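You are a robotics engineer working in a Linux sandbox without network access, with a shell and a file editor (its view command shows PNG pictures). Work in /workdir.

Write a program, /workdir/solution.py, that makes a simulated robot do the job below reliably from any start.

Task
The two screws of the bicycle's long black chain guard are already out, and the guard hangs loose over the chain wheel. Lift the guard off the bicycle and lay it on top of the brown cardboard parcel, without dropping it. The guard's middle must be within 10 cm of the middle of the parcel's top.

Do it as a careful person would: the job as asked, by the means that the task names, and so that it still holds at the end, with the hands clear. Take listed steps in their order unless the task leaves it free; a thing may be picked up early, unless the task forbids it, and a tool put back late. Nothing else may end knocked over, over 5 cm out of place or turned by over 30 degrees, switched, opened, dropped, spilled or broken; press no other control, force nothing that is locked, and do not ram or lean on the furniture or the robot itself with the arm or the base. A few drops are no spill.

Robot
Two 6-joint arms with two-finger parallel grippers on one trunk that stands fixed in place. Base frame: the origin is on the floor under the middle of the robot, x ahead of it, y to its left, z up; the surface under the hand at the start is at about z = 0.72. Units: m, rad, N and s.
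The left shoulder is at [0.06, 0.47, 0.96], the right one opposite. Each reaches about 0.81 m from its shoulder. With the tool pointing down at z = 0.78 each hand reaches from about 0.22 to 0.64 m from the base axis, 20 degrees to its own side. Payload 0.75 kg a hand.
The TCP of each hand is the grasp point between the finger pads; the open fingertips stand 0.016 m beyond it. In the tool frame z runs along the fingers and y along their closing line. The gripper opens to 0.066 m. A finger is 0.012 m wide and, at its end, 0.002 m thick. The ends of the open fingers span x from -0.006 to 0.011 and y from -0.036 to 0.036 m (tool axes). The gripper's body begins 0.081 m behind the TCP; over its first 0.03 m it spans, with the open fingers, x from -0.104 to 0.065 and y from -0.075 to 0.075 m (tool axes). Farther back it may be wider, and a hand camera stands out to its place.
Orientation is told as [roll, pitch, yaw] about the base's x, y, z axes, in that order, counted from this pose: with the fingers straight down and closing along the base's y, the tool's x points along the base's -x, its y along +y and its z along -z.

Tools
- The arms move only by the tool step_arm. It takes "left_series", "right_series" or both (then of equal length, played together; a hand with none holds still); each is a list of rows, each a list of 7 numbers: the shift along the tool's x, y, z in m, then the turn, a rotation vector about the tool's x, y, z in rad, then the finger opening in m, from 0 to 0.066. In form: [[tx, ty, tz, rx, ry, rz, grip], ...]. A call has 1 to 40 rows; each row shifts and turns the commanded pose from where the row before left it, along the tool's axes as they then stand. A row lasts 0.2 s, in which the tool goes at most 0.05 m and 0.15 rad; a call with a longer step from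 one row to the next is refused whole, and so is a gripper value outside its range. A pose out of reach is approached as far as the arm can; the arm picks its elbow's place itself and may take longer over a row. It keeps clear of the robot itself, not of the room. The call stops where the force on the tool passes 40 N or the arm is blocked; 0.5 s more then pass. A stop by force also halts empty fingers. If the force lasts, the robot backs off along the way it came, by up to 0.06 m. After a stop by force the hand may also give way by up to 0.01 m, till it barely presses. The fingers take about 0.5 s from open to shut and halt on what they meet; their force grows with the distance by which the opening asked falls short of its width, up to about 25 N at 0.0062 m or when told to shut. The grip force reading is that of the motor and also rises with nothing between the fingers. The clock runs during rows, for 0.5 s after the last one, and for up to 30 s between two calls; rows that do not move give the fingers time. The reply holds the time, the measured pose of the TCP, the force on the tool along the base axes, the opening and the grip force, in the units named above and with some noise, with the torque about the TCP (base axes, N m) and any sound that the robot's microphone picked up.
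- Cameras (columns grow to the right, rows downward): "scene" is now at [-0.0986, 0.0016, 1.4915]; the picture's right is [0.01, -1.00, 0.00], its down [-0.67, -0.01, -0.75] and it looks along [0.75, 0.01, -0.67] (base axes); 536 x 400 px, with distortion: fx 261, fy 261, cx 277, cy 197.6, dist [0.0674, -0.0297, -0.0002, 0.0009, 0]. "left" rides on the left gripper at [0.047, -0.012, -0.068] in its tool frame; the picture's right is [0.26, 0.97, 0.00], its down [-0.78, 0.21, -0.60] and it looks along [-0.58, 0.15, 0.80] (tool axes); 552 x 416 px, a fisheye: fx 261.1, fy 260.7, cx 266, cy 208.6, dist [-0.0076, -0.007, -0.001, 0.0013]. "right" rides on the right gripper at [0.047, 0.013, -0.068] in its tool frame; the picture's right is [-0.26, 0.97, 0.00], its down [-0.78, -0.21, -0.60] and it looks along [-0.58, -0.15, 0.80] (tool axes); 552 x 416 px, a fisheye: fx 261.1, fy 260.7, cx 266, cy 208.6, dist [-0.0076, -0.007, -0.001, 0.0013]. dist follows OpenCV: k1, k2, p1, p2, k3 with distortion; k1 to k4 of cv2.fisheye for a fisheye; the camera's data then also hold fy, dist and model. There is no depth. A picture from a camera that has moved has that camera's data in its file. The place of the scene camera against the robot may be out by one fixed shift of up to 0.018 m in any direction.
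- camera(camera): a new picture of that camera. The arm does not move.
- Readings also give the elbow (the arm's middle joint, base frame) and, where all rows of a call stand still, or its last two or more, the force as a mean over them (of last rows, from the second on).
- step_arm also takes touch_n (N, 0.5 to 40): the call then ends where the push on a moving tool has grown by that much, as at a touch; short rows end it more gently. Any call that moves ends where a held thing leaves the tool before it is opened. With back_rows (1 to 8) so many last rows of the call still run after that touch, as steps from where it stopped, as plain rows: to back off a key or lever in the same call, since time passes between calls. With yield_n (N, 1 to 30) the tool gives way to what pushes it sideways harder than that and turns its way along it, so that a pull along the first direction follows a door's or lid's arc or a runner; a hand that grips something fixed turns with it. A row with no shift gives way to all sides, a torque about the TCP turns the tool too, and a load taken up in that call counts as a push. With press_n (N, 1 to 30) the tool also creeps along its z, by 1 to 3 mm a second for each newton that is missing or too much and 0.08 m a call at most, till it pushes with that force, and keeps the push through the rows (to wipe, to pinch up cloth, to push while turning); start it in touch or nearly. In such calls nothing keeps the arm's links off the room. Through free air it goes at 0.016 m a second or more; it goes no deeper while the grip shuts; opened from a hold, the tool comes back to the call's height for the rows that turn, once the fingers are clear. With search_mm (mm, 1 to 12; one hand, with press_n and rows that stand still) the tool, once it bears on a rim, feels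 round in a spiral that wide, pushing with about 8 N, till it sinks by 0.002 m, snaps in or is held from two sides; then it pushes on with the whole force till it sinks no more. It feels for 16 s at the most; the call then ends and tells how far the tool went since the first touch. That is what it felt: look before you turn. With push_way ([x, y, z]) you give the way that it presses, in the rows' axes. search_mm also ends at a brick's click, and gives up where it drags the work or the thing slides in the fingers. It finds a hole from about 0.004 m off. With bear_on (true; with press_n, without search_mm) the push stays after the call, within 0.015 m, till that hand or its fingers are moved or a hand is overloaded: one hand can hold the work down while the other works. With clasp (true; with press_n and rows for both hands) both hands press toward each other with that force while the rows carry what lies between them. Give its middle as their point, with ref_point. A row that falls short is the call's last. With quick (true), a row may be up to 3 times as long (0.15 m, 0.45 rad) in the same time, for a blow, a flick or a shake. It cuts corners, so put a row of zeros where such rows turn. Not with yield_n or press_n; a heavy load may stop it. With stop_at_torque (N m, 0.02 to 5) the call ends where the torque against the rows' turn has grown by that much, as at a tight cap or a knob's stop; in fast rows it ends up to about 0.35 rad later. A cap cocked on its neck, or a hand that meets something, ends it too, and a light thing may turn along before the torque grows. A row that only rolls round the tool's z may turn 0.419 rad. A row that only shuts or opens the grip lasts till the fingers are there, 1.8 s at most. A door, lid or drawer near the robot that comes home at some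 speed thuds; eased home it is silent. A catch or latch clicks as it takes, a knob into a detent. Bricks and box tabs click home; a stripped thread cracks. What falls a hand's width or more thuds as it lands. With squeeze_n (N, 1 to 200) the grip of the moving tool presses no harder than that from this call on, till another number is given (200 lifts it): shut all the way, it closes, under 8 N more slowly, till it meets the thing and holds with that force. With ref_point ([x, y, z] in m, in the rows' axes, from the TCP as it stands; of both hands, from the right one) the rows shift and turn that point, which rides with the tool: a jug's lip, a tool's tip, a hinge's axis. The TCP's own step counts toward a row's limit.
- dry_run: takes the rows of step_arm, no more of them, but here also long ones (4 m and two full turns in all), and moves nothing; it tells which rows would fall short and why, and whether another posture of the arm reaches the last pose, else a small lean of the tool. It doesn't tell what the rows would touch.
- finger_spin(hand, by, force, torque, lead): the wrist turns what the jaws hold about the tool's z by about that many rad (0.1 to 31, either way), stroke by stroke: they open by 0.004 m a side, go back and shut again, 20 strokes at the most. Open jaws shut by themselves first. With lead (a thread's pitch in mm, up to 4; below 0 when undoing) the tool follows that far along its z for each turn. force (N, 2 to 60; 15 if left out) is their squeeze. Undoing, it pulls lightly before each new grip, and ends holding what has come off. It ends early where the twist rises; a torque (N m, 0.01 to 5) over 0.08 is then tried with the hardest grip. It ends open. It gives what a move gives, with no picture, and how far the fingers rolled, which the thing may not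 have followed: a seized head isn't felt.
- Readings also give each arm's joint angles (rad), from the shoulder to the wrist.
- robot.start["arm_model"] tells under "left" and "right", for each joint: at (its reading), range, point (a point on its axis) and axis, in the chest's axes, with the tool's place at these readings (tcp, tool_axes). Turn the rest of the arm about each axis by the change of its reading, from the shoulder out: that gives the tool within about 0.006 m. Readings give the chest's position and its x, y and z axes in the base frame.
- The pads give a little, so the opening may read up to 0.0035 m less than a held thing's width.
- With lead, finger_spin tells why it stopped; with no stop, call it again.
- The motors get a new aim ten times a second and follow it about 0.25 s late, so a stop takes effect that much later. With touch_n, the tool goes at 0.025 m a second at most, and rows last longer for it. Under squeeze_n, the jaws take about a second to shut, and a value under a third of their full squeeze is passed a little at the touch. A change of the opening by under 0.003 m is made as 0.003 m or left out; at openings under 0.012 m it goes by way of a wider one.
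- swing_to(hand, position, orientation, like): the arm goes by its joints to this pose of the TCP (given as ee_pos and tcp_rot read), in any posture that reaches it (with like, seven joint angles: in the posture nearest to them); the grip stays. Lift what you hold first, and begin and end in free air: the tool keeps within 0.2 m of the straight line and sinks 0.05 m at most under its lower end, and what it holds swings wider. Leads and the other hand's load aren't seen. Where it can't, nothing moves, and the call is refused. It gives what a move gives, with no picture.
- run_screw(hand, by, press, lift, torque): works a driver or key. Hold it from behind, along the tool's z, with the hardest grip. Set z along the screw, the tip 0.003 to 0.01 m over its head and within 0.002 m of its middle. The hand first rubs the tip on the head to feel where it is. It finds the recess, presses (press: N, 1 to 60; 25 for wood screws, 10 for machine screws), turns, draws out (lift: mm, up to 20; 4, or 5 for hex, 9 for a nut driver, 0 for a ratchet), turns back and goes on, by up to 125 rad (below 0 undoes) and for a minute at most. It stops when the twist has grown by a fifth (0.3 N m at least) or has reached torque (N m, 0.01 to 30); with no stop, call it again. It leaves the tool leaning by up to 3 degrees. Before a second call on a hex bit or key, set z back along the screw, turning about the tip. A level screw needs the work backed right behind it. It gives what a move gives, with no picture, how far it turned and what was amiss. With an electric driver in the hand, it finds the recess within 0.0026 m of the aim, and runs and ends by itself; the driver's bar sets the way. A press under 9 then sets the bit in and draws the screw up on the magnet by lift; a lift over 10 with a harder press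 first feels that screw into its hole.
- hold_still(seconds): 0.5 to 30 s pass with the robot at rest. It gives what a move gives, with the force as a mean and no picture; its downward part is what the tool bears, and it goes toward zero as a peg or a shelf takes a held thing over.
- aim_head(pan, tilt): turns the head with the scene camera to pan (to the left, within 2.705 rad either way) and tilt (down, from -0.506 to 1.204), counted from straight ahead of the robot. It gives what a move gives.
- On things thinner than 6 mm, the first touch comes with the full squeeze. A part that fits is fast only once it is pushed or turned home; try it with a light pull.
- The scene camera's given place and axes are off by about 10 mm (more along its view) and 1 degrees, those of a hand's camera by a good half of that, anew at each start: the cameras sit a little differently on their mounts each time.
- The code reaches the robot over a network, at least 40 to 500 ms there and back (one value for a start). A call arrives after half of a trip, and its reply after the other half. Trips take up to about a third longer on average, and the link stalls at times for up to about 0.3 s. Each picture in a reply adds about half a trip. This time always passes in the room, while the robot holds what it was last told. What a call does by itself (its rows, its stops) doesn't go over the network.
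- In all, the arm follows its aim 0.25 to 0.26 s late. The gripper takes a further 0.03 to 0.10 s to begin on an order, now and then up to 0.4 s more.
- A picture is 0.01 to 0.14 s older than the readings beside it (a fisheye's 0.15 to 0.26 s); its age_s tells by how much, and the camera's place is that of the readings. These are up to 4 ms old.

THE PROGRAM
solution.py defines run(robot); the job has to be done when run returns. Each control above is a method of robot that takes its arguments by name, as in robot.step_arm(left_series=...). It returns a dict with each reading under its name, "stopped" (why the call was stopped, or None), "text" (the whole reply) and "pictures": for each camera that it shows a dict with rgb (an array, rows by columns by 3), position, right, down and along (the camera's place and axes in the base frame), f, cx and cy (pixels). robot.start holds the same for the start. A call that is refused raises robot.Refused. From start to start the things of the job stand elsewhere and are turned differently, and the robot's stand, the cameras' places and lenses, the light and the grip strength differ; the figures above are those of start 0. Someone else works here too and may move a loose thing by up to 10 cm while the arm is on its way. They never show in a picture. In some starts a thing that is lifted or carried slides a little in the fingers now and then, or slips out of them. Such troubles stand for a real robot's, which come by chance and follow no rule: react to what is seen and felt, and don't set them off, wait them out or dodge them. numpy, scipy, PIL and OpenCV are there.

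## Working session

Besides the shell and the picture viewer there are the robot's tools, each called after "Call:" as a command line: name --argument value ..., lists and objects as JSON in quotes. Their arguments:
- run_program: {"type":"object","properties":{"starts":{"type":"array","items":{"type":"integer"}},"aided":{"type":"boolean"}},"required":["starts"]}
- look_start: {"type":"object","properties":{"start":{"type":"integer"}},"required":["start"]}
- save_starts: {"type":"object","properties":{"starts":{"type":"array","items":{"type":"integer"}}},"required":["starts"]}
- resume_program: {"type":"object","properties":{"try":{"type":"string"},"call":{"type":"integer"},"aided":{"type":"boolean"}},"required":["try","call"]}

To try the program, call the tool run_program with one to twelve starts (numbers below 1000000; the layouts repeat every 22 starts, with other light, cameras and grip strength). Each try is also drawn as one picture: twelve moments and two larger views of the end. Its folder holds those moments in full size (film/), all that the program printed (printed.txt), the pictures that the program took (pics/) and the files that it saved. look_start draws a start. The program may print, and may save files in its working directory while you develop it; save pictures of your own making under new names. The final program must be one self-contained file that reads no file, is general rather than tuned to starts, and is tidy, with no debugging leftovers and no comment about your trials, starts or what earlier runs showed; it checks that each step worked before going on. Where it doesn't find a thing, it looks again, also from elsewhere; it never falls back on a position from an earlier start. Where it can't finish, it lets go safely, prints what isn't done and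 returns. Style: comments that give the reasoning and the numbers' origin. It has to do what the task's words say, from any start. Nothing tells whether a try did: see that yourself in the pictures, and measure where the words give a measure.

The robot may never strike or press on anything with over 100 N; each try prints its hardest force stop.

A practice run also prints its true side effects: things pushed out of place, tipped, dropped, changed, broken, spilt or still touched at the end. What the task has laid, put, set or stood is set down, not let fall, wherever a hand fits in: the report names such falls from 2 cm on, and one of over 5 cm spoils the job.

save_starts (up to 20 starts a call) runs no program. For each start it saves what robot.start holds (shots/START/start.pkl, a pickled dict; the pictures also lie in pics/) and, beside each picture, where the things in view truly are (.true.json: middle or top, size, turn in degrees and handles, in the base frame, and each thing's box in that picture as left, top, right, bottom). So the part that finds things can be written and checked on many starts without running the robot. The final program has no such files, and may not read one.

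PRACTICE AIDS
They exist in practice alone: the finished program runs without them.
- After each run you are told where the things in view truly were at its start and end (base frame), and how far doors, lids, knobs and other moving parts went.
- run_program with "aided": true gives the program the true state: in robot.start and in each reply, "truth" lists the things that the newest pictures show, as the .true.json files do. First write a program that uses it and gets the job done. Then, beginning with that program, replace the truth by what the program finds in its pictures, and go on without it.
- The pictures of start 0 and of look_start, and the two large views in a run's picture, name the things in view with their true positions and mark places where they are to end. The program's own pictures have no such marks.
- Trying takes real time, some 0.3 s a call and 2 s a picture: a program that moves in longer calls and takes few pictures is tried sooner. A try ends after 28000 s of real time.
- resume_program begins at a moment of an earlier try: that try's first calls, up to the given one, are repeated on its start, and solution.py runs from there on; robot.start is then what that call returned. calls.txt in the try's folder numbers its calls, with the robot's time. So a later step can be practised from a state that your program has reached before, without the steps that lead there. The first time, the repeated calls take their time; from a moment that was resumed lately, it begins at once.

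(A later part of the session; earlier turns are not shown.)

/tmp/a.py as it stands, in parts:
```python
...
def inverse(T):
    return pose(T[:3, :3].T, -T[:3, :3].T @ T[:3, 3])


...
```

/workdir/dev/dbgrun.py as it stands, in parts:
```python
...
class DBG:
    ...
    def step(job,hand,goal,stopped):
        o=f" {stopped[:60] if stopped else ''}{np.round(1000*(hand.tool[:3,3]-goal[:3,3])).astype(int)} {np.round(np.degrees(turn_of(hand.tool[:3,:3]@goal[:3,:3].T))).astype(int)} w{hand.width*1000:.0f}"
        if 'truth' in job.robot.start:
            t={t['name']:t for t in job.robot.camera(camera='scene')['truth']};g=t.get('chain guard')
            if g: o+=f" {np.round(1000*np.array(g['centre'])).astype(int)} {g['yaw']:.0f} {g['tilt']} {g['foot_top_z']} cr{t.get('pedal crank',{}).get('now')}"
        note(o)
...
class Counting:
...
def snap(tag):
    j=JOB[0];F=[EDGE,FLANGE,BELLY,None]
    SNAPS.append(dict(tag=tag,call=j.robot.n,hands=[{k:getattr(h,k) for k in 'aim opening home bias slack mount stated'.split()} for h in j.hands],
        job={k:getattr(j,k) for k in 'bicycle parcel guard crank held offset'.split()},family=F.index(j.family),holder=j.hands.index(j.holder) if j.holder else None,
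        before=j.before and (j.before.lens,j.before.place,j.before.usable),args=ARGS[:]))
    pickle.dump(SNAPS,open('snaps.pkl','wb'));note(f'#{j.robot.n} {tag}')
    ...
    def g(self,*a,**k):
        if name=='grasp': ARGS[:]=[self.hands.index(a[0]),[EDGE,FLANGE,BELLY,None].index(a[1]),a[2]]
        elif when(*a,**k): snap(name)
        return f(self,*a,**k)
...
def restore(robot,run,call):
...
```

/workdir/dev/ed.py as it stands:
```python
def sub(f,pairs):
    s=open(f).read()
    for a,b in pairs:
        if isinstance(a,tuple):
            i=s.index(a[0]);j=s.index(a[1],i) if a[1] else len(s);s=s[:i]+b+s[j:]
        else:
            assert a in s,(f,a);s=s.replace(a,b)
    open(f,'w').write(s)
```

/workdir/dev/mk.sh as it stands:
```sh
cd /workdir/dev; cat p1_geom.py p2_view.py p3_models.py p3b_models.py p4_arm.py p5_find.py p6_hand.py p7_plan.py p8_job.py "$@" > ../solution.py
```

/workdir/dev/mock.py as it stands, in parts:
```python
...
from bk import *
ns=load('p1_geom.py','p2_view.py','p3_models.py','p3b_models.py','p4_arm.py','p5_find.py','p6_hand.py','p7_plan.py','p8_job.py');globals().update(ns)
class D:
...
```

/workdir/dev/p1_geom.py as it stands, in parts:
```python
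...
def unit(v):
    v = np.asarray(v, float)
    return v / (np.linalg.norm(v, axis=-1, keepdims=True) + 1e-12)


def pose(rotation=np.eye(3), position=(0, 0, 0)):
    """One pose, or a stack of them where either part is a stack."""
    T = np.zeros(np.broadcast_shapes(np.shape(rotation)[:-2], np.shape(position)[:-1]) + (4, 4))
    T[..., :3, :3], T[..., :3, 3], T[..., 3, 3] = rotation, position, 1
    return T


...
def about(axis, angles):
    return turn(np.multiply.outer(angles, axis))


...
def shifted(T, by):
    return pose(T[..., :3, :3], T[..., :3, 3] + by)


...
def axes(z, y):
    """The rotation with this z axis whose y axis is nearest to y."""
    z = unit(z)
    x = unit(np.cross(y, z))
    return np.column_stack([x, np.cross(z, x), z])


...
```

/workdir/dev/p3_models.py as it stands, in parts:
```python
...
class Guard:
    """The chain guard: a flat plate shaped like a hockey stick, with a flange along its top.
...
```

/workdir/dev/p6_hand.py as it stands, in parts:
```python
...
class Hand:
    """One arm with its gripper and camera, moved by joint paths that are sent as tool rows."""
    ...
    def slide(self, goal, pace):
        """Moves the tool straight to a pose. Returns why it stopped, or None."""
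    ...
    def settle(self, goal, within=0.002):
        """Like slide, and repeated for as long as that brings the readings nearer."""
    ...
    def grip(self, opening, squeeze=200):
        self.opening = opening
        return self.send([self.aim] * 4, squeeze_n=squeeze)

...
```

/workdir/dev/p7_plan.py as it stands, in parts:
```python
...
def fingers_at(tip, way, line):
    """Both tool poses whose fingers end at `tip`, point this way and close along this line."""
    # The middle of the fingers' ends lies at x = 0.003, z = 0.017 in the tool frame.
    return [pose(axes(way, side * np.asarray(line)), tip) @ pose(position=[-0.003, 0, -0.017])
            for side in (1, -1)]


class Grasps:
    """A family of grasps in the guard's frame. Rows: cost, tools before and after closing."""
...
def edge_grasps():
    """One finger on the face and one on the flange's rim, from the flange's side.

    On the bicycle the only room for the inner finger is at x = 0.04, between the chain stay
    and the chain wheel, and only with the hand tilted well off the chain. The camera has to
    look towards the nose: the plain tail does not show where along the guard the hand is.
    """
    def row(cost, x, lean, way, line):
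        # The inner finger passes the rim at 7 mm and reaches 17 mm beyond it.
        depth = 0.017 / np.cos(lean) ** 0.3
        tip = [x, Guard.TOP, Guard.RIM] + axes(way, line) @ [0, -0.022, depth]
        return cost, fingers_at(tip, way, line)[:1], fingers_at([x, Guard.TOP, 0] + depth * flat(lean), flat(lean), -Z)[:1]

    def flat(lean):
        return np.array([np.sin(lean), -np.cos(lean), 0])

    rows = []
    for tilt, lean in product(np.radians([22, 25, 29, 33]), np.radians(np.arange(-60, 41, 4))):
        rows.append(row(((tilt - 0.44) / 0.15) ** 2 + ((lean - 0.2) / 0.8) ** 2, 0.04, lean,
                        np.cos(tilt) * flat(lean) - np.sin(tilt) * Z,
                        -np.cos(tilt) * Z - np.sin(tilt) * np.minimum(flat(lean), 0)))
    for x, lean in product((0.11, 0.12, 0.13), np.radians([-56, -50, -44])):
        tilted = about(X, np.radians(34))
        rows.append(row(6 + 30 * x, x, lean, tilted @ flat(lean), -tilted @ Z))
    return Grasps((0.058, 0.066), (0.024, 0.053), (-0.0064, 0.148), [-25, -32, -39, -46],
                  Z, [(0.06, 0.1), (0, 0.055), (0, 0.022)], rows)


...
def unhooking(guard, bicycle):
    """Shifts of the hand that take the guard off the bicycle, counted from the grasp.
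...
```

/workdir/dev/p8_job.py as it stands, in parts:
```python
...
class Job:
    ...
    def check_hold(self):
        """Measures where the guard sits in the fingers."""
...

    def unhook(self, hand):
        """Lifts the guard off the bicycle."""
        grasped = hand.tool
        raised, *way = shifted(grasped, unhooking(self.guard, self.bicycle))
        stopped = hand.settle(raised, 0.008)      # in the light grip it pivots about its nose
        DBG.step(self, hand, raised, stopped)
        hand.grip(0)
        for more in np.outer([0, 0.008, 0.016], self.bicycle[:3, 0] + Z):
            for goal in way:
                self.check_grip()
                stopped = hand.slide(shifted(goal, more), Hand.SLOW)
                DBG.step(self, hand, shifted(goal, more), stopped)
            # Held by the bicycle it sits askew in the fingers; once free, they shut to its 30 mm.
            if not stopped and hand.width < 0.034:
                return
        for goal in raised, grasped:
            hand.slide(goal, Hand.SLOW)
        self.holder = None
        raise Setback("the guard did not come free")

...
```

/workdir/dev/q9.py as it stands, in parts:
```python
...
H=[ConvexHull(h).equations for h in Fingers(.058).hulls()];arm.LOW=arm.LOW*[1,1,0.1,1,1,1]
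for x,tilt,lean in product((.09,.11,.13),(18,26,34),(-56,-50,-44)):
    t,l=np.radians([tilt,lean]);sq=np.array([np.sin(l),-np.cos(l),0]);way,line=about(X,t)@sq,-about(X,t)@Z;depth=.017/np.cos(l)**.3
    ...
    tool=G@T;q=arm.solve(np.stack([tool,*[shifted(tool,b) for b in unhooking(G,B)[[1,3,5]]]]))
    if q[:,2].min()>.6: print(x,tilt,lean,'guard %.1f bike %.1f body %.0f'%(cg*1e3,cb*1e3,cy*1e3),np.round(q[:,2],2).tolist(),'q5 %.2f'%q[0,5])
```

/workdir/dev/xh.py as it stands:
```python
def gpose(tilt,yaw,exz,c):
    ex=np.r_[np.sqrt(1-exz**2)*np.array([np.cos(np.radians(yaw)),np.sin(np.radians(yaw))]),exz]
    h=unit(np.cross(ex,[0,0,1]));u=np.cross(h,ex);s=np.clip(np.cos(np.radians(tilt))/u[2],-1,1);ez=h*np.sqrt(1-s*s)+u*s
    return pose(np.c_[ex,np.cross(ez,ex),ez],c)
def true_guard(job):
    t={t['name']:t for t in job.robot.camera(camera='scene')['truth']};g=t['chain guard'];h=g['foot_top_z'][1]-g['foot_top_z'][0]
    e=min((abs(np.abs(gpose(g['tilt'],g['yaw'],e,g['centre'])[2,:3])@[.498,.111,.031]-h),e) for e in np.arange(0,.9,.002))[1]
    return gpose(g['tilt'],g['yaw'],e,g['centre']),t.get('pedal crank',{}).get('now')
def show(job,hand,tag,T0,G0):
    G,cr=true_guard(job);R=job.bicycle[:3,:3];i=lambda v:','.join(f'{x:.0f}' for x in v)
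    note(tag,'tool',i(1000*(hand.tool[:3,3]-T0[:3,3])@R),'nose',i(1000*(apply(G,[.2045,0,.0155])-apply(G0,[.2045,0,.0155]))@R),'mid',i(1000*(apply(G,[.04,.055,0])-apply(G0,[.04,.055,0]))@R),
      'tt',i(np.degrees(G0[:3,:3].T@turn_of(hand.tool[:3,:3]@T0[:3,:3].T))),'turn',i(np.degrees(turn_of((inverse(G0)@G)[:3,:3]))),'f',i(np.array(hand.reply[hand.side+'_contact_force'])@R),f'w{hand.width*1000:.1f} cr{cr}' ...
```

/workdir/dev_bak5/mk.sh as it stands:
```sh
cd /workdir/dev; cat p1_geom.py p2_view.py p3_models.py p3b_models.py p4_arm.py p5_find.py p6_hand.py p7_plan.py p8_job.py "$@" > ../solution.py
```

View /workdir/runs/090_start5/film.png

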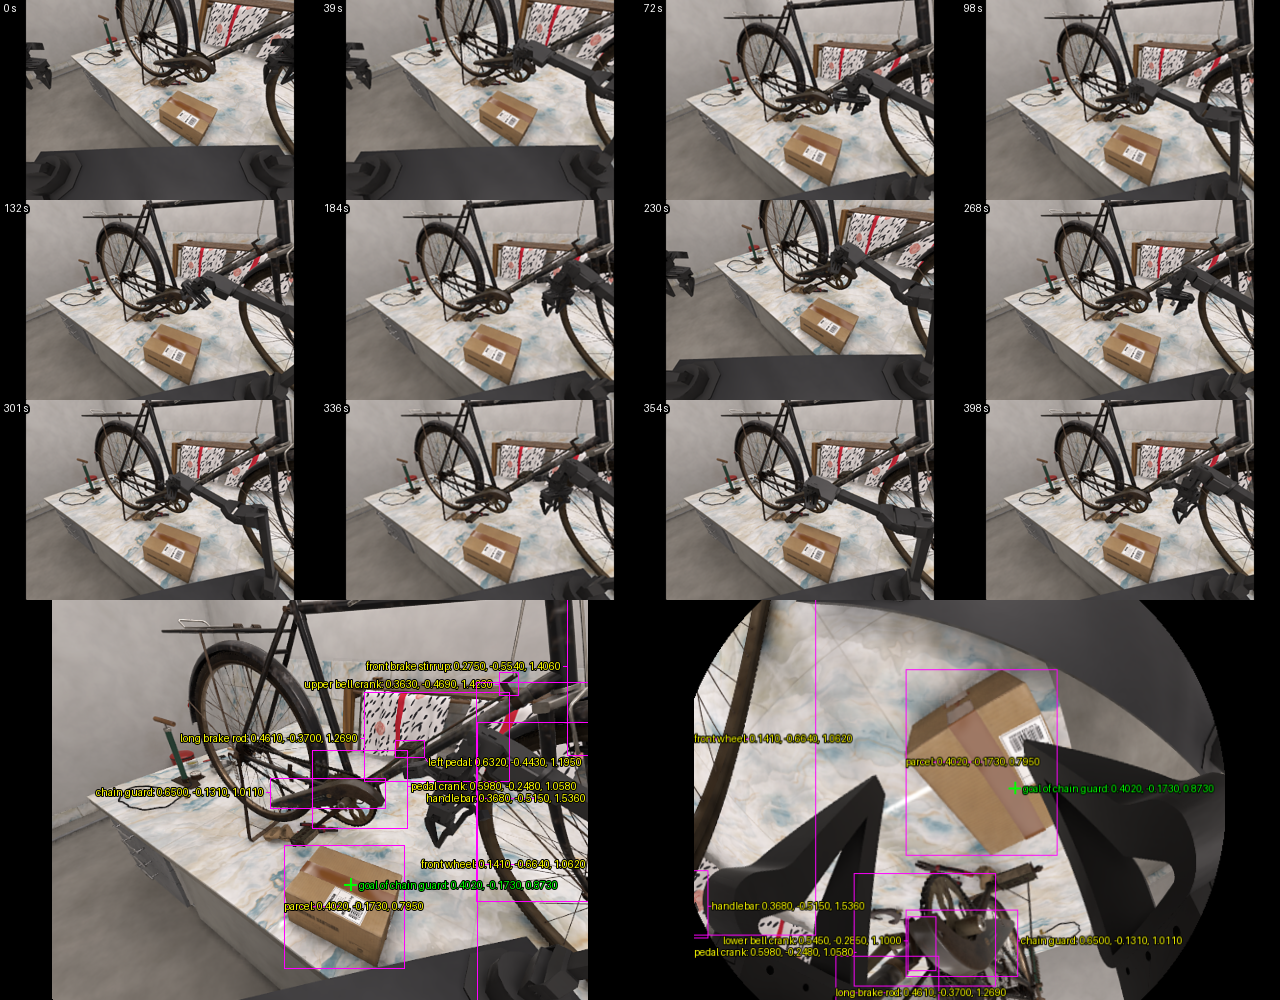

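```bash
cd /workdir/dev; sed -n 1,95p p4_arm.py; sed -n 1,60p p3_models.py
```

```text
# ---------------------------------------------------------------- arms

class Arm:
    """Kinematics and bulk of one arm.

    Lengths and limits are those of robot.start["arm_model"], the limits less about 0.1 rad.
    The wrist stays bent its first way, by 0.2 rad or more: a straight one cannot follow rows.
    """

    UPPER, FORE, HAND = np.array([0.0596, 0, 0.3]), 0.3, 0.2
    LOW = np.array([-2.6, -1.7, 0.45, -2.95, 0.2, -2.95])
    HIGH = np.array([2.6, 1.18, 3.0, 2.95, 2.12, 2.95])
    LEVERS = np.array([5, 5, 4, 2, 2, 2])       # about how far a rad moves the load (dm)
    # Folded with the fingers down, as the robot usually waits, or turned aside from there.
    RESTS = np.array([[waist, lean, 1.585, 0, 1.9, 0]
                      for waist in np.arange(-1.2, 1.3, 0.3) for lean in (-0.34, -0.55)])
    STRETCHED = 1.35                # with less at the elbow, friction tends to stop the arm
    # Rail, motor, wrist and the two cameras: (x, y, z, radius) in the tool frame.
    BODY = np.array([[0, y, -0.09, 0.023] for y in (-0.056, -0.028, 0, 0.028, 0.056)]
                    + [[0, 0, -0.12, 0.04], [0, 0, -0.16, 0.04], [0, 0, -0.2, 0.045],
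                       [-0.05, 0, -0.105, 0.028], [-0.085, 0, -0.12, 0.034], [0.05, 0, -0.077, 0.022]])
    FINGER = np.array([[0.004, 0.002, 0.012, 0.005], [0.002, 0.006, -0.001, 0.008],
                       [0, 0.01, -0.016, 0.012], [0, 0.015, -0.036, 0.017], [0, 0.017, -0.06, 0.02]])

    def __init__(self, side):
        self.sign = -1 if side == "left" else 1
        self.shoulder = np.array([0.06, -0.47 * self.sign, 0.96])

    def links(self, q):
        """Tool pose and elbow at one set of joint angles, or at a stack."""
        q = np.moveaxis(np.asarray(q), -1, 0)
        R = about(self.sign * Z, q[0]) @ about(Y, q[1])
        elbow = self.shoulder + R @ self.UPPER
        R = R @ about(Y, q[2])
        wrist = elbow + self.FORE * R[..., 2]
        R = R @ about(self.sign * Z, q[3]) @ about(Y, q[4]) @ about(self.sign * Z, q[5])
        return pose(R, wrist + self.HAND * R[..., 2]), elbow

    def solve(self, T):
        """Joint angles for one tool pose or a stack; NaN where it is out of reach."""
        upper, lean = np.linalg.norm(self.UPPER), np.arctan2(self.UPPER[0], self.UPPER[2])
        x, y, z = np.moveaxis(T[..., :3, 3] - self.HAND * T[..., :3, 2] - self.shoulder, -1, 0)
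        fold = (x * x + y * y + z * z - upper ** 2 - self.FORE ** 2) / (2 * upper * self.FORE)
        fold, waist = np.arccos(np.clip(fold, -1, 1)), np.arctan2(y, x)
        rise = (np.arctan2(np.hypot(x, y), z)
                - np.arctan2(self.FORE * np.sin(fold), upper + self.FORE * np.cos(fold)))
        W = np.swapaxes(about(Z, waist) @ about(Y, rise + fold), -1, -2) @ T[..., :3, :3]
        q = np.stack([self.sign * waist, rise - lean, fold + lean,
                      self.sign * np.arctan2(W[..., 1, 2], W[..., 0, 2]),
                      np.arccos(np.clip(W[..., 2, 2], -1, 1)),
                      self.sign * np.arctan2(W[..., 2, 1], -W[..., 2, 0])], -1)
        return np.where(((q > self.LOW) & (q < self.HIGH)).all(-1, keepdims=True), q, np.nan)

    def strain(self, q):
        """A cost for a stretched arm, and for joints with no room left for corrections."""
        left = np.minimum(q - self.LOW, self.HIGH - q) / [0.2, 0.2, 0.3, 0.3, 0.35, 0.3]
        stretch = np.maximum(self.STRETCHED - q[..., 2], 0) / 0.6
        return np.nan_to_num((np.clip(1 - left, 0, 1) ** 2).sum(-1) + stretch ** 2, nan=np.inf)

    def gripper(self, opening):
        """Balls (x, y, z, radius) that cover the hand, in the tool frame."""
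        finger = self.FINGER + [0, opening / 2, 0, 0]
        return np.vstack([finger, finger * [1, -1, 1, 1], self.BODY])

    def balls(self, q, load):
        """Centres and radii of the balls of `load` (tool frame) and of the two long links."""
        T, elbow = self.links(q)
        wrist = T[..., :3, 3] - self.HAND * T[..., :3, 2]
        share = np.linspace(0, 1, 8)[1:, None]
        fore = wrist[..., None, :] + share * (elbow - wrist)[..., None, :]
        upper = elbow[..., None, :] + share[:5] * (self.shoulder - elbow)[..., None, :]
        return (np.concatenate([apply(T, load[:, :3]), fore, upper], -2),
                np.r_[load[:, 3], np.full(12, 0.042)])


def box_gap(points, T, half):
    """Signed distance of points from a box about the pose T."""
    out = np.abs((points - T[:3, 3]) @ T[:3, :3]) - half
    return np.linalg.norm(np.maximum(out, 0), axis=-1) + np.minimum(out.max(-1), 0)


class Room:
    """What an arm has to keep clear of: balls, boxes and the counter."""

    # The robot's shoulder plate, and its neck with the head, as far out as dry_run finds that it
    # refuses to go; round each shoulder it keeps 0.1 m free.
    TRUNK = [(pose(position=[-0.026, 0, 0.78]), np.array([0.2, 0.595, 0.09])),
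             (pose(position=[-0.14, 0, 1.25]), np.array([0.092, 0.092, 0.342]))]

    def __init__(self, balls, boxes=()):
        self.radii, self.tree, self.boxes = balls[:, 3], cKDTree(balls[:, :3]), boxes

    def gap(self, points):

# ---------------------------------------------------------------- shapes

class Fingers:
    """The fingertips' outline as the hand camera sees it, in the tool frame."""

    def __init__(self, opening):
        self.opening = opening

    def side(self, sign, points):
        return (np.asarray(points) + [0, self.opening / 2, 0]) * [1, sign, 1]

    def edges(self, eye):
        # Measured in hand-camera pictures: the back of a finger, its end, the edge of its pad.
        lines = (([[0.0085, 0.0022, 0.0174], [0.0162, 0.0177, -0.02]], X + Y),
                 ([[0.0085, 0, 0.0174], [-0.001, 0, 0.0174]], Z),
                 ([[-0.001, 0, 0.0174], [-0.0214, 0.0054, -0.04]], -X - Y))
        return np.concatenate([edge_strip(self.side(s, line), out * [1, s, 1], 0.001)
                               for s in (1, -1) for line, out in lines])

    def hulls(self):
        """Point sets whose hulls cover the fingers: a wedge and a root for each."""
        wedge = [[0.0085, 0, 0.0174], [-0.001, 0, 0.0174], [0.0085, 0.0022, 0.0174],
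                 [0.018, 0.002, -0.026], [0.018, 0.021, -0.026], [-0.017, 0.004, -0.026]]
        root = [[x, y, z] for x in (-0.028, 0.025) for y in (0.007, 0.029) for z in (-0.06, -0.1)]
        root = wedge[3:] + root + [[0.025, y, -0.035] for y in (0.007, 0.029)]
        return [self.side(s, part) for s in (1, -1) for part in (wedge, root)]

    def misfit(self, view, poses):
        """Fingers are dark and the counter is bright, which tells their outline from inner edges."""
        points, _, out = np.moveaxis(self.edges(None)[::3], 1, 0)
        return view.bright(apply(poses, points - 0.001 * out)) - view.bright(apply(poses, points + 0.001 * out))


class Guard:
    """The chain guard: a flat plate shaped like a hockey stick, with a flange along its top.

    Its frame lies in the middle of its 0.498 x 0.111 x 0.031 m box: x to the curved nose,
    y to the flange, z out of the lettered face. The outline was measured in close pictures.
    """

    FACE, RIM, TOP, ROUND = 0.0155, -0.0145, 0.0555, 0.005
    WEIGHT = np.array([0.025, 0.026, 0.01])     # the centroid of plate and flange
    BACK = np.array([[-0.249, 0.044], [-0.248, 0.05], [-0.2424, 0.0555], [0.138, 0.0555]]
                    + [[0.138 + 0.111 * np.sin(a), -0.0555 + 0.111 * np.cos(a)]
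                       for a in np.radians(np.arange(10, 91, 10))])
    BELLY = np.array([[0.249, -0.0555], [0.2166, -0.0555], [0.2056, -0.035], [0.19, -0.018],
                      [0.166, -0.0016], [0.145, 0.005], [0.124, 0.006], [0.108, -0.003],
                      [0.094, -0.0204], [0, -0.01], [-0.1, 0.0053], [-0.18, 0.023],
                      [-0.243, 0.0373], [-0.249, 0.044]])

    LOGO = np.array([0.084, 0.0215, FACE])      # a gold hexagon, 22 x 16 mm, beside the lettering

    def __init__(self, lit=False, dark=True):
        """`lit`: it hangs upright, so the glossy flange is much brighter than the face.

        `dark`: it looks black, which it does not at the glancing view of the hand that holds it.
        """
        self.lit, self.dark = lit, dark
```

```bash
cd /workdir/dev; sed -e 's/product((.09,.11,.13),(18,26,34),(-56,-50,-44))/product((.02,.035,.05,.065,.08),(26,34,42),(-62,-54,-46,-38))/; s/min()>.6:/min()>.1:/' q9.py > q10.py; OMP_NUM_THREADS=1 python3 q10.py
```

```text
[ 655.8 -128.6 1022. ]
0.02 26 -62 guard 4.8 bike -6.1 body -19 [0.6, 0.49, 0.38, 0.47] q5 2.49
0.02 26 -54 guard 4.7 bike -3.0 body -26 [0.2, 0.2, 0.2, 0.2] q5 2.49
0.02 26 -46 guard 4.6 bike -0.2 body -21 [0.2, 0.2, 0.2, 0.2] q5 2.53
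0.02 26 -38 guard 4.6 bike 1.3 body -4 [0.2, 0.2, 0.2, 0.2] q5 2.56
0.02 34 -62 guard 2.7 bike -3.2 body -23 [0.73, 0.66, 0.6, 0.64] q5 2.44
0.02 34 -54 guard 2.3 bike -2.0 body -24 [0.42, 0.2, 0.2, 0.2] q5 2.46
0.02 34 -46 guard 2.0 bike -1.1 body -24 [0.2, 0.2, 0.2, 0.2] q5 2.46
0.02 34 -38 guard 1.9 bike -0.7 body -7 [0.2, 0.2, 0.2, 0.2] q5 2.50
0.02 42 -62 guard 1.2 bike -4.3 body -27 [0.84, 0.78, 0.74, 0.77] q5 2.41
0.02 42 -54 guard 0.9 bike -4.4 body -23 [0.64, 0.56, 0.47, 0.48] q5 2.47
0.02 42 -46 guard 0.7 bike -4.2 body -27 [0.2, 0.2, 0.2, 0.2] q5 2.40
0.02 42 -38 guard 0.2 bike -4.2 body -10 [0.2, 0.2, 0.2, 0.2] q5 2.45
0.035 26 -62 guard 4.5 bike -7.6 body -20 [0.74, 0.65, 0.58, 0.63] q5 2.50
0.035 26 -54 guard 4.8 bike -4.6 body -29 [0.37, 0.2, 0.2, 0.2] q5 2.51
0.035 26 -46 guard 4.7 bike -3.0 body -18 [0.2, 0.2, 0.2, 0.2] q5 2.52
0.035 26 -38 guard 4.7 bike -0.3 body -0 [0.2, 0.2, 0.2, 0.2] q5 2.55
0.035 34 -62 guard 2.7 bike -6.1 body -22 [0.84, 0.77, 0.72, 0.75] q5 2.45
0.035 34 -54 guard 2.4 bike -2.9 body -29 [0.62, 0.5, 0.36, 0.4] q5 2.50
0.035 34 -46 guard 2.1 bike -2.9 body -21 [0.2, 0.2, 0.2, 0.2] q5 2.45
0.035 34 -38 guard 2.1 bike -3.1 body -4 [0.2, 0.2, 0.2, 0.2] q5 2.49
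0.035 42 -62 guard 1.2 bike -5.3 body -27 [0.93, 0.88, 0.84, 0.86] q5 2.42
0.035 42 -54 guard 1.0 bike -5.6 body -27 [0.77, 0.7, 0.63, 0.64] q5 2.50
0.035 42 -46 guard 0.6 bike -3.7 body -24 [0.5, 0.31, 0.2, 0.2] q5 2.49
0.035 42 -38 guard 0.2 bike -1.9 body -7 [0.2, 0.2, 0.2, 0.2] q5 2.44
0.05 26 -62 guard 4.6 bike -9.2 body -22 [0.84, 0.76, 0.7, 0.74] q5 2.51
0.05 26 -54 guard 4.5 bike -7.6 body -29 [0.59, 0.43, 0.2, 0.24] q5 2.54
0.05 26 -46 guard 4.4 bike -4.1 body -13 [0.2, 0.2, 0.2, 0.2] q5 2.51
0.05 26 -38 guard 4.4 bike 0.8 body 5 [0.2, 0.2, 0.2, 0.2] q5 2.54
0.05 34 -62 guard 2.7 bike -7.9 body -22 [0.93, 0.87, 0.82, 0.84] q5 2.46
0.05 34 -54 guard 2.4 bike -4.6 body -30 [0.75, 0.65, 0.56, 0.58] q5 2.52
0.05 34 -46 guard 2.2 bike -1.3 body -16 [0.41, 0.2, 0.2, 0.2] q5 2.50
0.05 34 -38 guard 1.5 bike 1.0 body 1 [0.2, 0.2, 0.2, 0.2] q5 2.48
0.05 42 -62 guard 1.2 bike -5.2 body -26 [1.02, 0.96, 0.92, 0.94] q5 2.43
0.05 42 -54 guard 1.0 bike -1.2 body -33 [0.88, 0.81, 0.75, 0.75] q5 2.52
0.05 42 -46 guard 0.4 bike 1.2 body -19 [0.67, 0.56, 0.44, 0.41] q5 2.53
0.05 42 -38 guard 0.3 bike 2.5 body -3 [0.2, 0.2, 0.2, 0.2] q5 2.43
0.065 26 -62 guard 4.7 bike -11.7 body -29 [0.93, 0.85, 0.79, 0.83] q5 2.51
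0.065 26 -54 guard 4.6 bike -8.3 body -21 [0.72, 0.6, 0.48, 0.52] q5 2.56
0.065 26 -46 guard 4.5 bike -2.8 body -6 [0.2, 0.2, 0.2, 0.2] q5 2.50
0.065 26 -38 guard 4.5 bike -0.8 body 10 [0.2, 0.2, 0.2, 0.2] q5 2.53
0.065 34 -62 guard 2.7 bike -9.7 body -29 [1.02, 0.95, 0.9, 0.92] q5 2.47
0.065 34 -54 guard 2.5 bike -4.3 body -23 [0.86, 0.77, 0.69, 0.7] q5 2.54
0.065 34 -46 guard 1.8 bike -0.4 body -9 [0.61, 0.44, 0.2, 0.2] q5 2.54
0.065 34 -38 guard 1.7 bike -0.6 body 7 [0.2, 0.2, 0.2, 0.2] q5 2.47
0.065 42 -62 guard 1.2 bike -8.1 body -28 [1.09, 1.04, 0.99, 1.01] q5 2.44
0.065 42 -54 guard 0.9 bike -1.1 body -25 [0.97, 0.9, 0.84, 0.85] q5 2.53
0.065 42 -46 guard 0.6 bike -0.7 body -12 [0.79, 0.7, 0.61, 0.59] q5 2.56
0.065 42 -38 guard 0.2 bike -0.2 body 4 [0.5, 0.2, 0.2, 0.2] q5 2.52
0.08 26 -62 guard 4.8 bike -13.9 body -27 [1.01, 0.93, 0.87, 0.9] q5 2.51
0.08 26 -54 guard 4.7 bike -6.7 body -12 [0.83, 0.72, 0.63, 0.65] q5 2.57
0.08 26 -46 guard 4.6 bike -2.3 body 3 [0.54, 0.2, 0.2, 0.2] q5 2.57
0.08 26 -38 guard 4.6 bike -2.6 body 17 [0.2, 0.2, 0.2, 0.2] q5 2.52
0.08 34 -62 guard 2.7 bike -9.9 body -28 [1.09, 1.02, 0.97, 0.99] q5 2.47
0.08 34 -54 guard 2.3 bike -3.5 body -14 [0.94, 0.86, 0.79, 0.8] q5 2.55
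0.08 34 -46 guard 2.0 bike -1.7 body -0 [0.74, 0.61, 0.48, 0.48] q5 2.57
0.08 34 -38 guard 1.9 bike -2.2 body 14 [0.32, 0.2, 0.2, 0.2] q5 2.50
0.08 42 -62 guard 1.2 bike -6.1 body -27 [1.16, 1.1, 1.06, 1.07] q5 2.45
0.08 42 -54 guard 0.9 bike -2.1 body -16 [1.05, 0.98, 0.92, 0.92] q5 2.54
0.08 42 -46 guard 0.7 bike -2.5 body -3 [0.89, 0.8, 0.72, 0.71] q5 2.58
0.08 42 -38 guard 0.2 bike -2.8 body 10 [0.67, 0.53, 0.34, 0.2] q5 2.57
```

```bash
cd /workdir/dev; cat > x10.py <<'EOF'
def run(robot):
    job,(hand,fam,num)=restore(robot,RUN,CALL);T0=hand.tool;G0,_=true_guard(job);B=job.bicycle;g=job.guard
    ahead,up,away=B[:3,0],unit(Z-g[2,2]*g[:3,2]),-B[:3,1];sq=None
    for n,a,r,*s in STEPS:
        if n!=sq: hand.grip(0,n);sq=n;show(job,hand,f'grip{n}',T0,G0)
        T=pose(about(g[:3,2],np.radians(a))@about(g[:3,0],np.radians(r))@T0[:3,:3],T0[:3,3]+np.array(s)/1000@[ahead,up,away])
        st=hand.slide(T,Hand.SLOW);show(job,hand,f'{a},{r} {s}',T0,G0)
        if not hand.holds: return
    job.holder,job.family,job.held=hand,fam,fam.held[num];job.check_hold();snap('out')
EOF
cat > xs.py <<'EOF'
RUN,CALL='090_start5',24
STEPS=[(200,0,-6,0,0,3),(200,-6,-12,1,8,5),(200,-12,-16,3,16,6),(200,-14,-20,11,26,8),(200,-14,-24,15,40,12),(200,-14,-28,16,52,18),(200,-14,-30,16,52,40),(200,-14,-30,16,52,80)]
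EOF
sh mk.sh dbgrun.py xh.py x10.py xs.py; ls /workdir/runs/090_start5/pics | head -30 | tr '\n' ' '
```

```text
000_left.json 000_left.png 000_right.json 000_right.png 000_scene.json 000_scene.png 001_scene.json 001_scene.png 005_scene.json 005_scene.png 007_scene.json 007_scene.png 009_scene.json 009_scene.png 011_right.json 011_right.png 017_right.json 017_right.png 021_right.json 021_right.png 025_right.json 025_right.png 028_scene.json 028_scene.png 032_scene.json 032_scene.png 034_scene.json 034_scene.png 041_scene.json 041_scene.png 
```

Call:
resume_program --try "runs/090_start5" --call 24 --aided true

```text
start 5: the program ran to its end; ended at 78 s after 24 calls; force stops 4, the hardest at 40 N; side effects: chain guard is still touched; picture: runs/091_start5/film.png
truly, at the start (base frame, m): chain guard middle [0.657, -0.129, 1.022], turned -137.0 degrees; parcel middle [0.402, -0.173, 0.795], turned -128.0 degrees; long brake rod middle [0.462, -0.371, 1.269], slid to -0.0 (shut -0.001, open 0.005); front wheel middle [0.142, -0.667, 1.063], turned to -0.6 degrees (shut 0.0, open 360.0); left pedal middle [0.618, -0.459, 1.174], turned to 0.0 degrees (shut 0.0, open 360.0); pedal crank middle [0.598, -0.249, 1.058], turned to -1.0 degrees (shut 0.0, open 360.0); handlebar middle [0.37, -0.516, 1.536], turned to -41.6 degrees (shut -62.0, open 62.0)
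truly, at the end (base frame, m): chain guard middle [0.574, -0.102, 1.049], turned -144.0 degrees; parcel middle [0.402, -0.173, 0.795], turned -128.0 degrees; pedal crank middle [0.598, -0.249, 1.058], turned to -15.8 degrees (shut 0.0, open 360.0); rear brake stirrup middle [0.708, -0.154, 1.053], slid to -0.0 (shut 0.0, open 0.004); long brake rod middle [0.462, -0.37, 1.269], slid to -0.0 (shut -0.001, open 0.005); rear guard bracket middle [0.733, -0.044, 1.11], turned to -0.0 degrees (shut 0.0, open 0.0); right pedal middle [0.573, -0.081, 0.911], turned to 0.0 degrees (shut 0.0, open 360.0); left pedal middle [0.641, -0.434, 1.205], turned to 0.0 degrees (shut 0.0, open 360.0); bicycle middle [0.768, -0.097, 1.34], turned -135.0 degrees
truly, parts that move: long brake rod slides from -1 (shut) to 5 (open) mm: -0 at the start, -0 to -0 on the way, -0 at the end; front wheel turns from 0 (shut) to 360 (open) degrees: -0.6 at the start, -0.6 to -0.6 on the way, -0.6 at the end; left pedal turns from 0 (shut) to 360 (open) degrees: 0 at the start, 0 to 0 on the way, 0 at the end; pedal crank turns from 0 (shut) to 360 (open) degrees: -1 at the start, -15.8 to -1 on the way, -15.8 at the end; handlebar turns from -62 (shut) to 62 (open) degrees: -41.6 at the start, -41.6 to -41.6 on the way, -41.6 at the end; rear brake stirrup slides from 0 (shut) to 4 (open) mm: -0 at the start, -0 to -0 on the way, -0 at the end; right pedal turns from 0 (shut) to 360 (open) degrees: 0 at the start, 0 to 0 on the way, 0 at the end; rear guard bracket turns from 0 (shut) to 0 (open) degrees: 0 at the start, 0 to 0 on the way, -0 at the end
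```

```bash
cd /workdir/runs; cat $(ls -d 0* | tail -1)/dbg.txt | cut -c1-150
```

```text
grip200 tool -1,2,-1 nose 0,0,-1 mid 0,-1,-1 tt -1,-1,-1 turn 1,0,0 f 8,-6,2 w41.9 cr-1.9
0,-6 [0, 0, 3] tool -1,1,1 nose 0,0,-1 mid 0,-1,-1 tt -6,-1,-1 turn 1,0,0 f 13,-5,-4 w38.5 cr-3.3
  ! t52 n8 row 8  F e17 p[ 568 -174 1121] q[0.62, 0.3, 1.2, -0.38, 0.86, 2.57] f[ 0 -1 -4]
-6,-12 [1, 8, 5] tool -2,-4,4 nose -1,-4,-3 mid -1,-4,-2 tt -11,1,-5 turn 3,-1,0 f -18,8,-2 w34.8 cr-7.4
  ! t56 n9 row 6  F e26 p[ 566 -173 1122] q[0.61, 0.27, 1.24, -0.32, 0.8, 2.58] f[-3 -5 -7]
-12,-16 [3, 16, 6] tool -0,-7,5 nose -0,-5,-3 mid -0,-6,-2 tt -15,3,-10 turn 6,-2,0 f -35,10,7 w32.8 cr-12.2
  ! t61 n7 row 4  F e42 p[ 563 -172 1123] q[0.59, 0.25, 1.28, -0.22, 0.74, 2.57] f[ 0 -4 -4]
  ! t64 n11 row 9  F e29 p[ 560 -172 1124] q[0.58, 0.24, 1.29, -0.18, 0.73, 2.56] f[6 2 0]
-14,-20 [11, 26, 8] tool 3,-9,7 nose -0,-4,-3 mid -1,-8,-2 tt -19,3,-12 turn 9,-2,0 f -6,3,0 w31.5 cr-15.3
-14,-24 [15, 40, 12] tool 14,-18,20 nose 8,-12,8 mid 7,-15,12 tt -24,3,-11 turn 12,-3,-1 f -9,6,-11 w30.9 cr-15.8
-14,-28 [16, 52, 18] tool 16,-43,45 nose 11,-39,55 mid 19,-38,18 tt -28,5,-13 turn 16,-0,13 f -1,0,-14 w30.7 cr-15.8
-14,-30 [16, 52, 40] tool 18,-57,49 nose 13,-55,58 mid 21,-53,22 tt -30,5,-13 turn 14,-0,13 f -18,4,0 w30.7 cr-15.8
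-14,-30 [16, 52, 80] tool 19,-98,51 nose 13,-96,60 mid 21,-94,22 tt -30,5,-13 turn 14,-0,13 f -23,4,5 w30.7 cr-15.8
[0] hold 0.88 145,52,1 z-99,-10,1
#24 out
```

View /workdir/runs/091_start5/film.png

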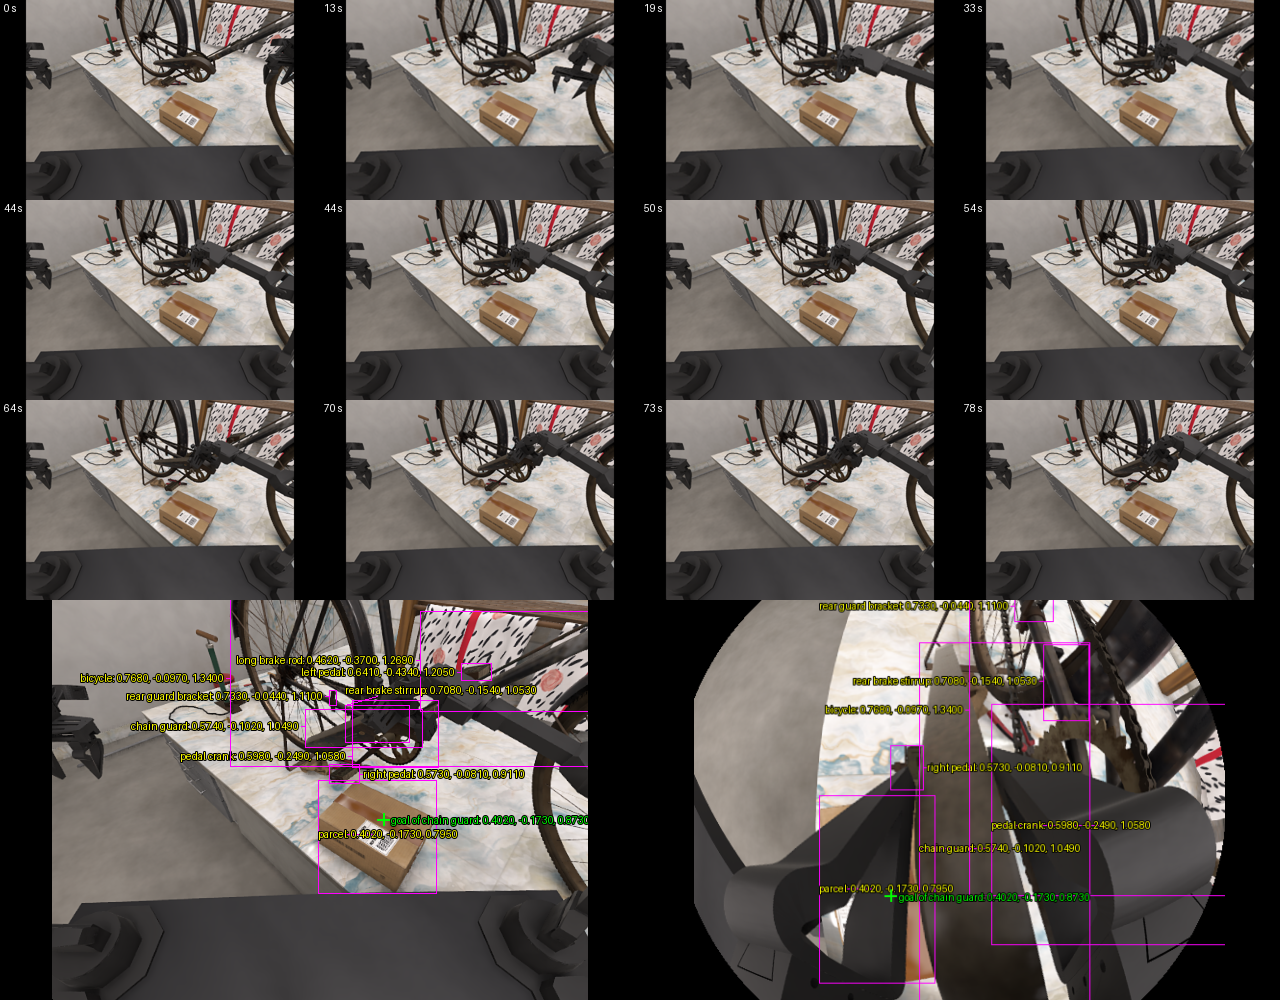

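```bash
cd /workdir/dev; cat > xs.py <<'EOF'
RUN,CALL='090_start5',24
STEPS=[(200,0,-6,0,0,5),(200,0,-9,2,10,9),(200,0,-12,6,20,13),(200,0,-15,11,30,18),(200,0,-18,15,42,26),(200,0,-20,16,52,36),(200,0,-20,16,52,56),(200,0,-20,16,52,80)]
EOF
sh mk.sh dbgrun.py xh.py x10.py xs.py
```

```text
(no output)
```

Call:
resume_program --try "runs/090_start5" --call 24 --aided true

```text
start 5: the program ran to its end; ended at 55 s after 9 calls; force stops 0; side effects: none; picture: runs/092_start5/film.png
truly, at the start (base frame, m): chain guard middle [0.657, -0.129, 1.022], turned -137.0 degrees; parcel middle [0.402, -0.173, 0.795], turned -128.0 degrees; long brake rod middle [0.462, -0.371, 1.269], slid to -0.0 (shut -0.001, open 0.005); front wheel middle [0.142, -0.667, 1.063], turned to -0.6 degrees (shut 0.0, open 360.0); left pedal middle [0.618, -0.459, 1.174], turned to 0.0 degrees (shut 0.0, open 360.0); pedal crank middle [0.598, -0.249, 1.058], turned to -1.0 degrees (shut 0.0, open 360.0); handlebar middle [0.37, -0.516, 1.536], turned to -41.6 degrees (shut -62.0, open 62.0)
truly, at the end (base frame, m): chain guard middle [0.657, -0.128, 1.02], turned -137.0 degrees; parcel middle [0.402, -0.173, 0.795], turned -128.0 degrees; pedal crank middle [0.598, -0.249, 1.058], turned to -5.7 degrees (shut 0.0, open 360.0); rear brake stirrup middle [0.708, -0.154, 1.053], slid to -0.0 (shut 0.0, open 0.004); rear guard bracket middle [0.733, -0.044, 1.11], turned to -0.0 degrees (shut 0.0, open 0.0); right pedal middle [0.59, -0.064, 0.931], turned to 0.0 degrees (shut 0.0, open 360.0); long brake rod middle [0.462, -0.371, 1.269], slid to -0.0 (shut -0.001, open 0.005); left pedal middle [0.625, -0.452, 1.185], turned to 0.0 degrees (shut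 0.0, open 360.0); bicycle middle [0.768, -0.098, 1.34], turned -135.0 degrees
truly, parts that move: long brake rod slides from -1 (shut) to 5 (open) mm: -0 at the start, -0 to -0 on the way, -0 at the end; front wheel turns from 0 (shut) to 360 (open) degrees: -0.6 at the start, -0.6 to -0.6 on the way, -0.6 at the end; left pedal turns from 0 (shut) to 360 (open) degrees: 0 at the start, 0 to 0 on the way, 0 at the end; pedal crank turns from 0 (shut) to 360 (open) degrees: -1 at the start, -5.7 to -1 on the way, -5.7 at the end; handlebar turns from -62 (shut) to 62 (open) degrees: -41.6 at the start, -41.6 to -41.6 on the way, -41.6 at the end; rear brake stirrup slides from 0 (shut) to 4 (open) mm: -0 at the start, -0 to -0 on the way, -0 at the end; rear guard bracket turns from 0 (shut) to 0 (open) degrees: -0 at the start, -0 to -0 on the way, -0 at the end; right pedal turns from 0 (shut) to 360 (open) degrees: 0 at the start, 0 to 0 on the way, 0 at the end
```

```bash
cd /workdir/runs; cat $(ls -d 0* | tail -1)/dbg.txt | cut -c1-150
```

```text
grip200 tool -1,2,-1 nose 0,0,-1 mid 0,-1,-1 tt -1,-1,-1 turn 1,0,0 f 8,-6,2 w41.9 cr-1.9
0,-6 [0, 0, 5] tool -2,1,0 nose 0,0,-1 mid 0,-1,-1 tt -6,-1,-1 turn 1,0,0 f 7,-2,-0 w39.0 cr-3.3
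0,-9 [2, 10, 9] tool 3,-2,6 nose 0,-5,-2 mid 0,-4,-2 tt -9,-1,0 turn 2,-1,0 f -15,8,-6 w36.1 cr-4.7
  ! t55 n6 row 6 ): the held thing left the tool; e20 p[ 547 -169 1133] q[0.67, 0.33, 1.06, -0.38, 1.09, 2.57] f[2 2 3]
0,-12 [6, 20, 13] tool 9,-22,16 nose -1,-1,-2 mid -1,-2,-2 tt -12,0,1 turn 1,0,0 f -2,0,3 w0.0 cr-5.7
```

```bash
cd /workdir/dev; cat > xs.py <<'EOF'
RUN,CALL='090_start5',24
STEPS=[(200,0,-8,-1,-2,3),(200,0,-14,-1,-2,7),(200,0,-19,0,0,10),(200,0,-23,0,2,13),(200,0,-23,6,12,15),(200,0,-23,12,24,18),(200,0,-23,15,38,24),(200,0,-23,16,52,36),(200,0,-23,16,52,80)]
EOF
sh mk.sh dbgrun.py xh.py x10.py xs.py
```

```text
(no output)
```

Call:
resume_program --try "runs/090_start5" --call 24 --aided true

```text
start 5: the program ran to its end; ended at 77 s after 24 calls; force stops 1, the hardest at 40 N; side effects: chain guard is still touched; picture: runs/093_start5/film.png
truly, at the start (base frame, m): chain guard middle [0.657, -0.129, 1.022], turned -137.0 degrees; parcel middle [0.402, -0.173, 0.795], turned -128.0 degrees; long brake rod middle [0.462, -0.371, 1.269], slid to -0.0 (shut -0.001, open 0.005); front wheel middle [0.142, -0.667, 1.063], turned to -0.6 degrees (shut 0.0, open 360.0); left pedal middle [0.618, -0.459, 1.174], turned to 0.0 degrees (shut 0.0, open 360.0); pedal crank middle [0.598, -0.249, 1.058], turned to -1.0 degrees (shut 0.0, open 360.0); handlebar middle [0.37, -0.516, 1.536], turned to -41.6 degrees (shut -62.0, open 62.0)
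truly, at the end (base frame, m): chain guard middle [0.572, -0.123, 1.049], turned -154.0 degrees; parcel middle [0.402, -0.173, 0.795], turned -128.0 degrees; front guard bracket middle [0.5, -0.288, 1.087], turned to 0.0 degrees (shut 0.0, open 0.0); pedal crank middle [0.598, -0.249, 1.058], turned to -21.4 degrees (shut 0.0, open 360.0); rear brake stirrup middle [0.708, -0.154, 1.053], slid to -0.0 (shut 0.0, open 0.004); rear guard bracket middle [0.733, -0.044, 1.11], turned to -0.0 degrees (shut 0.0, open 0.0); long brake rod middle [0.462, -0.37, 1.269], slid to -0.0 (shut -0.001, open 0.005); right pedal middle [0.562, -0.091, 0.902], turned to 0.0 degrees (shut 0.0, open 360.0); left pedal middle [0.652, -0.424, 1.214], turned to 0.0 degrees (shut 0.0, open 360.0); bicycle middle [0.768, -0.097, 1.34], turned -135.0 degrees
truly, parts that move: long brake rod slides from -1 (shut) to 5 (open) mm: -0 at the start, -0 to -0 on the way, -0 at the end; front wheel turns from 0 (shut) to 360 (open) degrees: -0.6 at the start, -0.6 to -0.6 on the way, -0.6 at the end; left pedal turns from 0 (shut) to 360 (open) degrees: 0 at the start, 0 to 0 on the way, 0 at the end; pedal crank turns from 0 (shut) to 360 (open) degrees: -1 at the start, -21.4 to -1 on the way, -21.4 at the end; handlebar turns from -62 (shut) to 62 (open) degrees: -41.6 at the start, -41.6 to -41.6 on the way, -41.6 at the end; rear brake stirrup slides from 0 (shut) to 4 (open) mm: -0 at the start, -0 to -0 on the way, -0 at the end; rear guard bracket turns from 0 (shut) to 0 (open) degrees: -0 at the start, -0 to -0 on the way, -0 at the end; right pedal turns from 0 (shut) to 360 (open) degrees: 0 at the start, 0 to 0 on the way, 0 at the end
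```

```bash
cd /workdir/runs; cat $(ls -d 0* | tail -1)/dbg.txt | cut -c1-150
```

```text
grip200 tool -1,2,-1 nose 0,0,-1 mid 0,-1,-1 tt -1,-1,-1 turn 1,0,0 f 8,-6,2 w41.9 cr-1.9
0,-8 [-1, -2, 3] tool -2,1,2 nose 0,0,-2 mid 0,-2,-2 tt -8,-1,-1 turn 2,0,0 f 13,-6,-3 w37.7 cr-3.7
0,-14 [-1, -2, 7] tool -2,-1,3 nose 0,-3,-3 mid 0,-3,-2 tt -13,-1,-1 turn 3,-1,0 f 3,-2,0 w35.1 cr-6.8
0,-19 [0, 0, 10] tool -1,-4,4 nose -1,-5,-4 mid -1,-6,-3 tt -19,-1,-1 turn 6,-2,0 f -8,4,5 w32.8 cr-12.2
0,-23 [0, 2, 13] tool 3,-8,-1 nose -2,-9,-7 mid -2,-11,-6 tt -24,-1,1 turn 13,-4,1 f 9,2,-3 w30.9 cr-20.5
  ! t61 n5 row 5  F e25 p[ 560 -173 1117] q[0.61, 0.39, 1.0, -0.26, 1.13, 2.65] f[6 3 4]
0,-23 [6, 12, 15] tool 5,-12,-1 nose -1,-8,-7 mid -2,-14,-4 tt -23,-1,2 turn 17,-4,-0 f -31,12,6 w29.9 cr-21.4
0,-23 [12, 24, 18] tool 13,-26,18 nose 9,-22,19 mid 9,-24,11 tt -23,0,1 turn 18,-4,4 f -12,6,-8 w29.9 cr-21.4
0,-23 [15, 38, 24] tool 16,-44,36 nose 12,-50,62 mid 27,-36,10 tt -23,1,0 turn 20,-3,20 f 1,1,-13 w29.6 cr-21.4
0,-23 [16, 52, 36] tool 18,-55,48 nose 12,-64,78 mid 30,-46,21 tt -23,0,0 turn 20,-3,22 f 25,-2,-21 w29.6 cr-21.4
0,-23 [16, 52, 80] tool 16,-98,46 nose 10,-105,75 mid 28,-88,17 tt -23,-0,1 turn 20,-3,23 f -24,1,6 w29.6 cr-21.4
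[0] hold 0.79 132,47,2 z-98,-19,5
#24 out
```

```bash
cd /workdir/dev; cat > /tmp/e.py <<'EOF'
from ed import sub
sub('p7_plan.py',[(('    On the bicycle the only room for','    return Grasps((0.058, 0.066)'),'''    On the bicycle the best room for the inner finger is at x = 0.04, between the chain stay
    and the chain wheel, and only with the hand tilted well off the chain. The camera has to
    look towards the nose: the plain tail does not show where along the guard the hand is.
    """
    def flat(lean):
        return np.array([np.sin(lean), -np.cos(lean), 0])

    def row(cost, x, lean, way, line, swung):
        # The inner finger passes the rim at 7 mm and reaches 17 mm beyond it.
        depth = 0.017 / np.cos(lean) ** 0.3
        tip = [x, Guard.TOP, Guard.RIM] + axes(way, line) @ [0, -0.022, depth]
        return (cost, fingers_at(tip, way, line)[:1],
                fingers_at([x, Guard.TOP, 0] + depth * flat(lean), flat(swung), -Z)[:1])

    rows = []
    for tilt, lean in product(np.radians([22, 25, 29, 33]), np.radians(np.arange(-60, 41, 4))):
        rows.append(row(((tilt - 0.44) / 0.15) ** 2 + ((lean - 0.2) / 0.8) ** 2, 0.04, lean,
                        np.cos(tilt) * flat(lean) - np.sin(tilt) * Z,
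                        -np.cos(tilt) * Z - np.sin(tilt) * np.minimum(flat(lean), 0), lean))
    # A last resort for an arm that comes from far ahead: over the top of the chain wheel. So far
    # from its middle the guard swings in the fingers, until its flange lies along them.
    tilted = about(X, np.radians(34))
    for lean in np.radians([-56, -50, -44]):
        rows.append(row(10, 0.13, lean, tilted @ flat(lean), -tilted @ Z, np.radians(-80)))
''')])
sub('p8_job.py',[(('    def unhook(self, hand):','        for more in np.outer'),'''    def square_up(self, hand):
        """Rolls the hand until the fingers lie flat on the guard. Returns the tool's pose then.

        Gripped askew, the guard jams between the crank and the chain wheel.
        """
        start = hand.tool
        for angle in np.radians([8, 12, 16, 19, 22, 25]):
            # The inner finger rolls over the chain, some 23 mm above the rim.
            goal = pose(about(self.guard[:3, 0], -angle) @ start[:3, :3],
                        start[:3, 3] - 0.023 * angle * self.bicycle[:3, 1])
            stopped = hand.slide(goal, Hand.SLOW)
            DBG.step(self, hand, goal, stopped)
            if hand.width < 0.032:
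                break
        return goal

    def unhook(self, hand):
        """Lifts the guard off the bicycle."""
        grasped, steps = hand.tool, unhooking(self.guard, self.bicycle)
        if inverse(self.held)[0, 3] < 0.09:
            raised, *way = shifted(grasped, steps)
            stopped = hand.settle(raised, 0.008)      # in the light grip it pivots about its nose
            DBG.step(self, hand, raised, stopped)
            hand.grip(0)
        else:                               # so near the nose there is no lever for that
            hand.grip(0)
            raised = self.square_up(hand)
            way = shifted(raised, steps[1:] - 0.6 * steps[0])
''')])
EOF
OMP_NUM_THREADS=1 PYTHONPATH=. python3 /tmp/e.py; OMP_NUM_THREADS=1 python3 mock.py 5; sh mk.sh dbgrun.py
```

```text
5: pick right E 104 [12.7] | shut 0.03 | cost 2.5 | place c2.5 off0 roll155 | place c1.4 off0 roll155 | gap 0.033 | rows 244 18s
```

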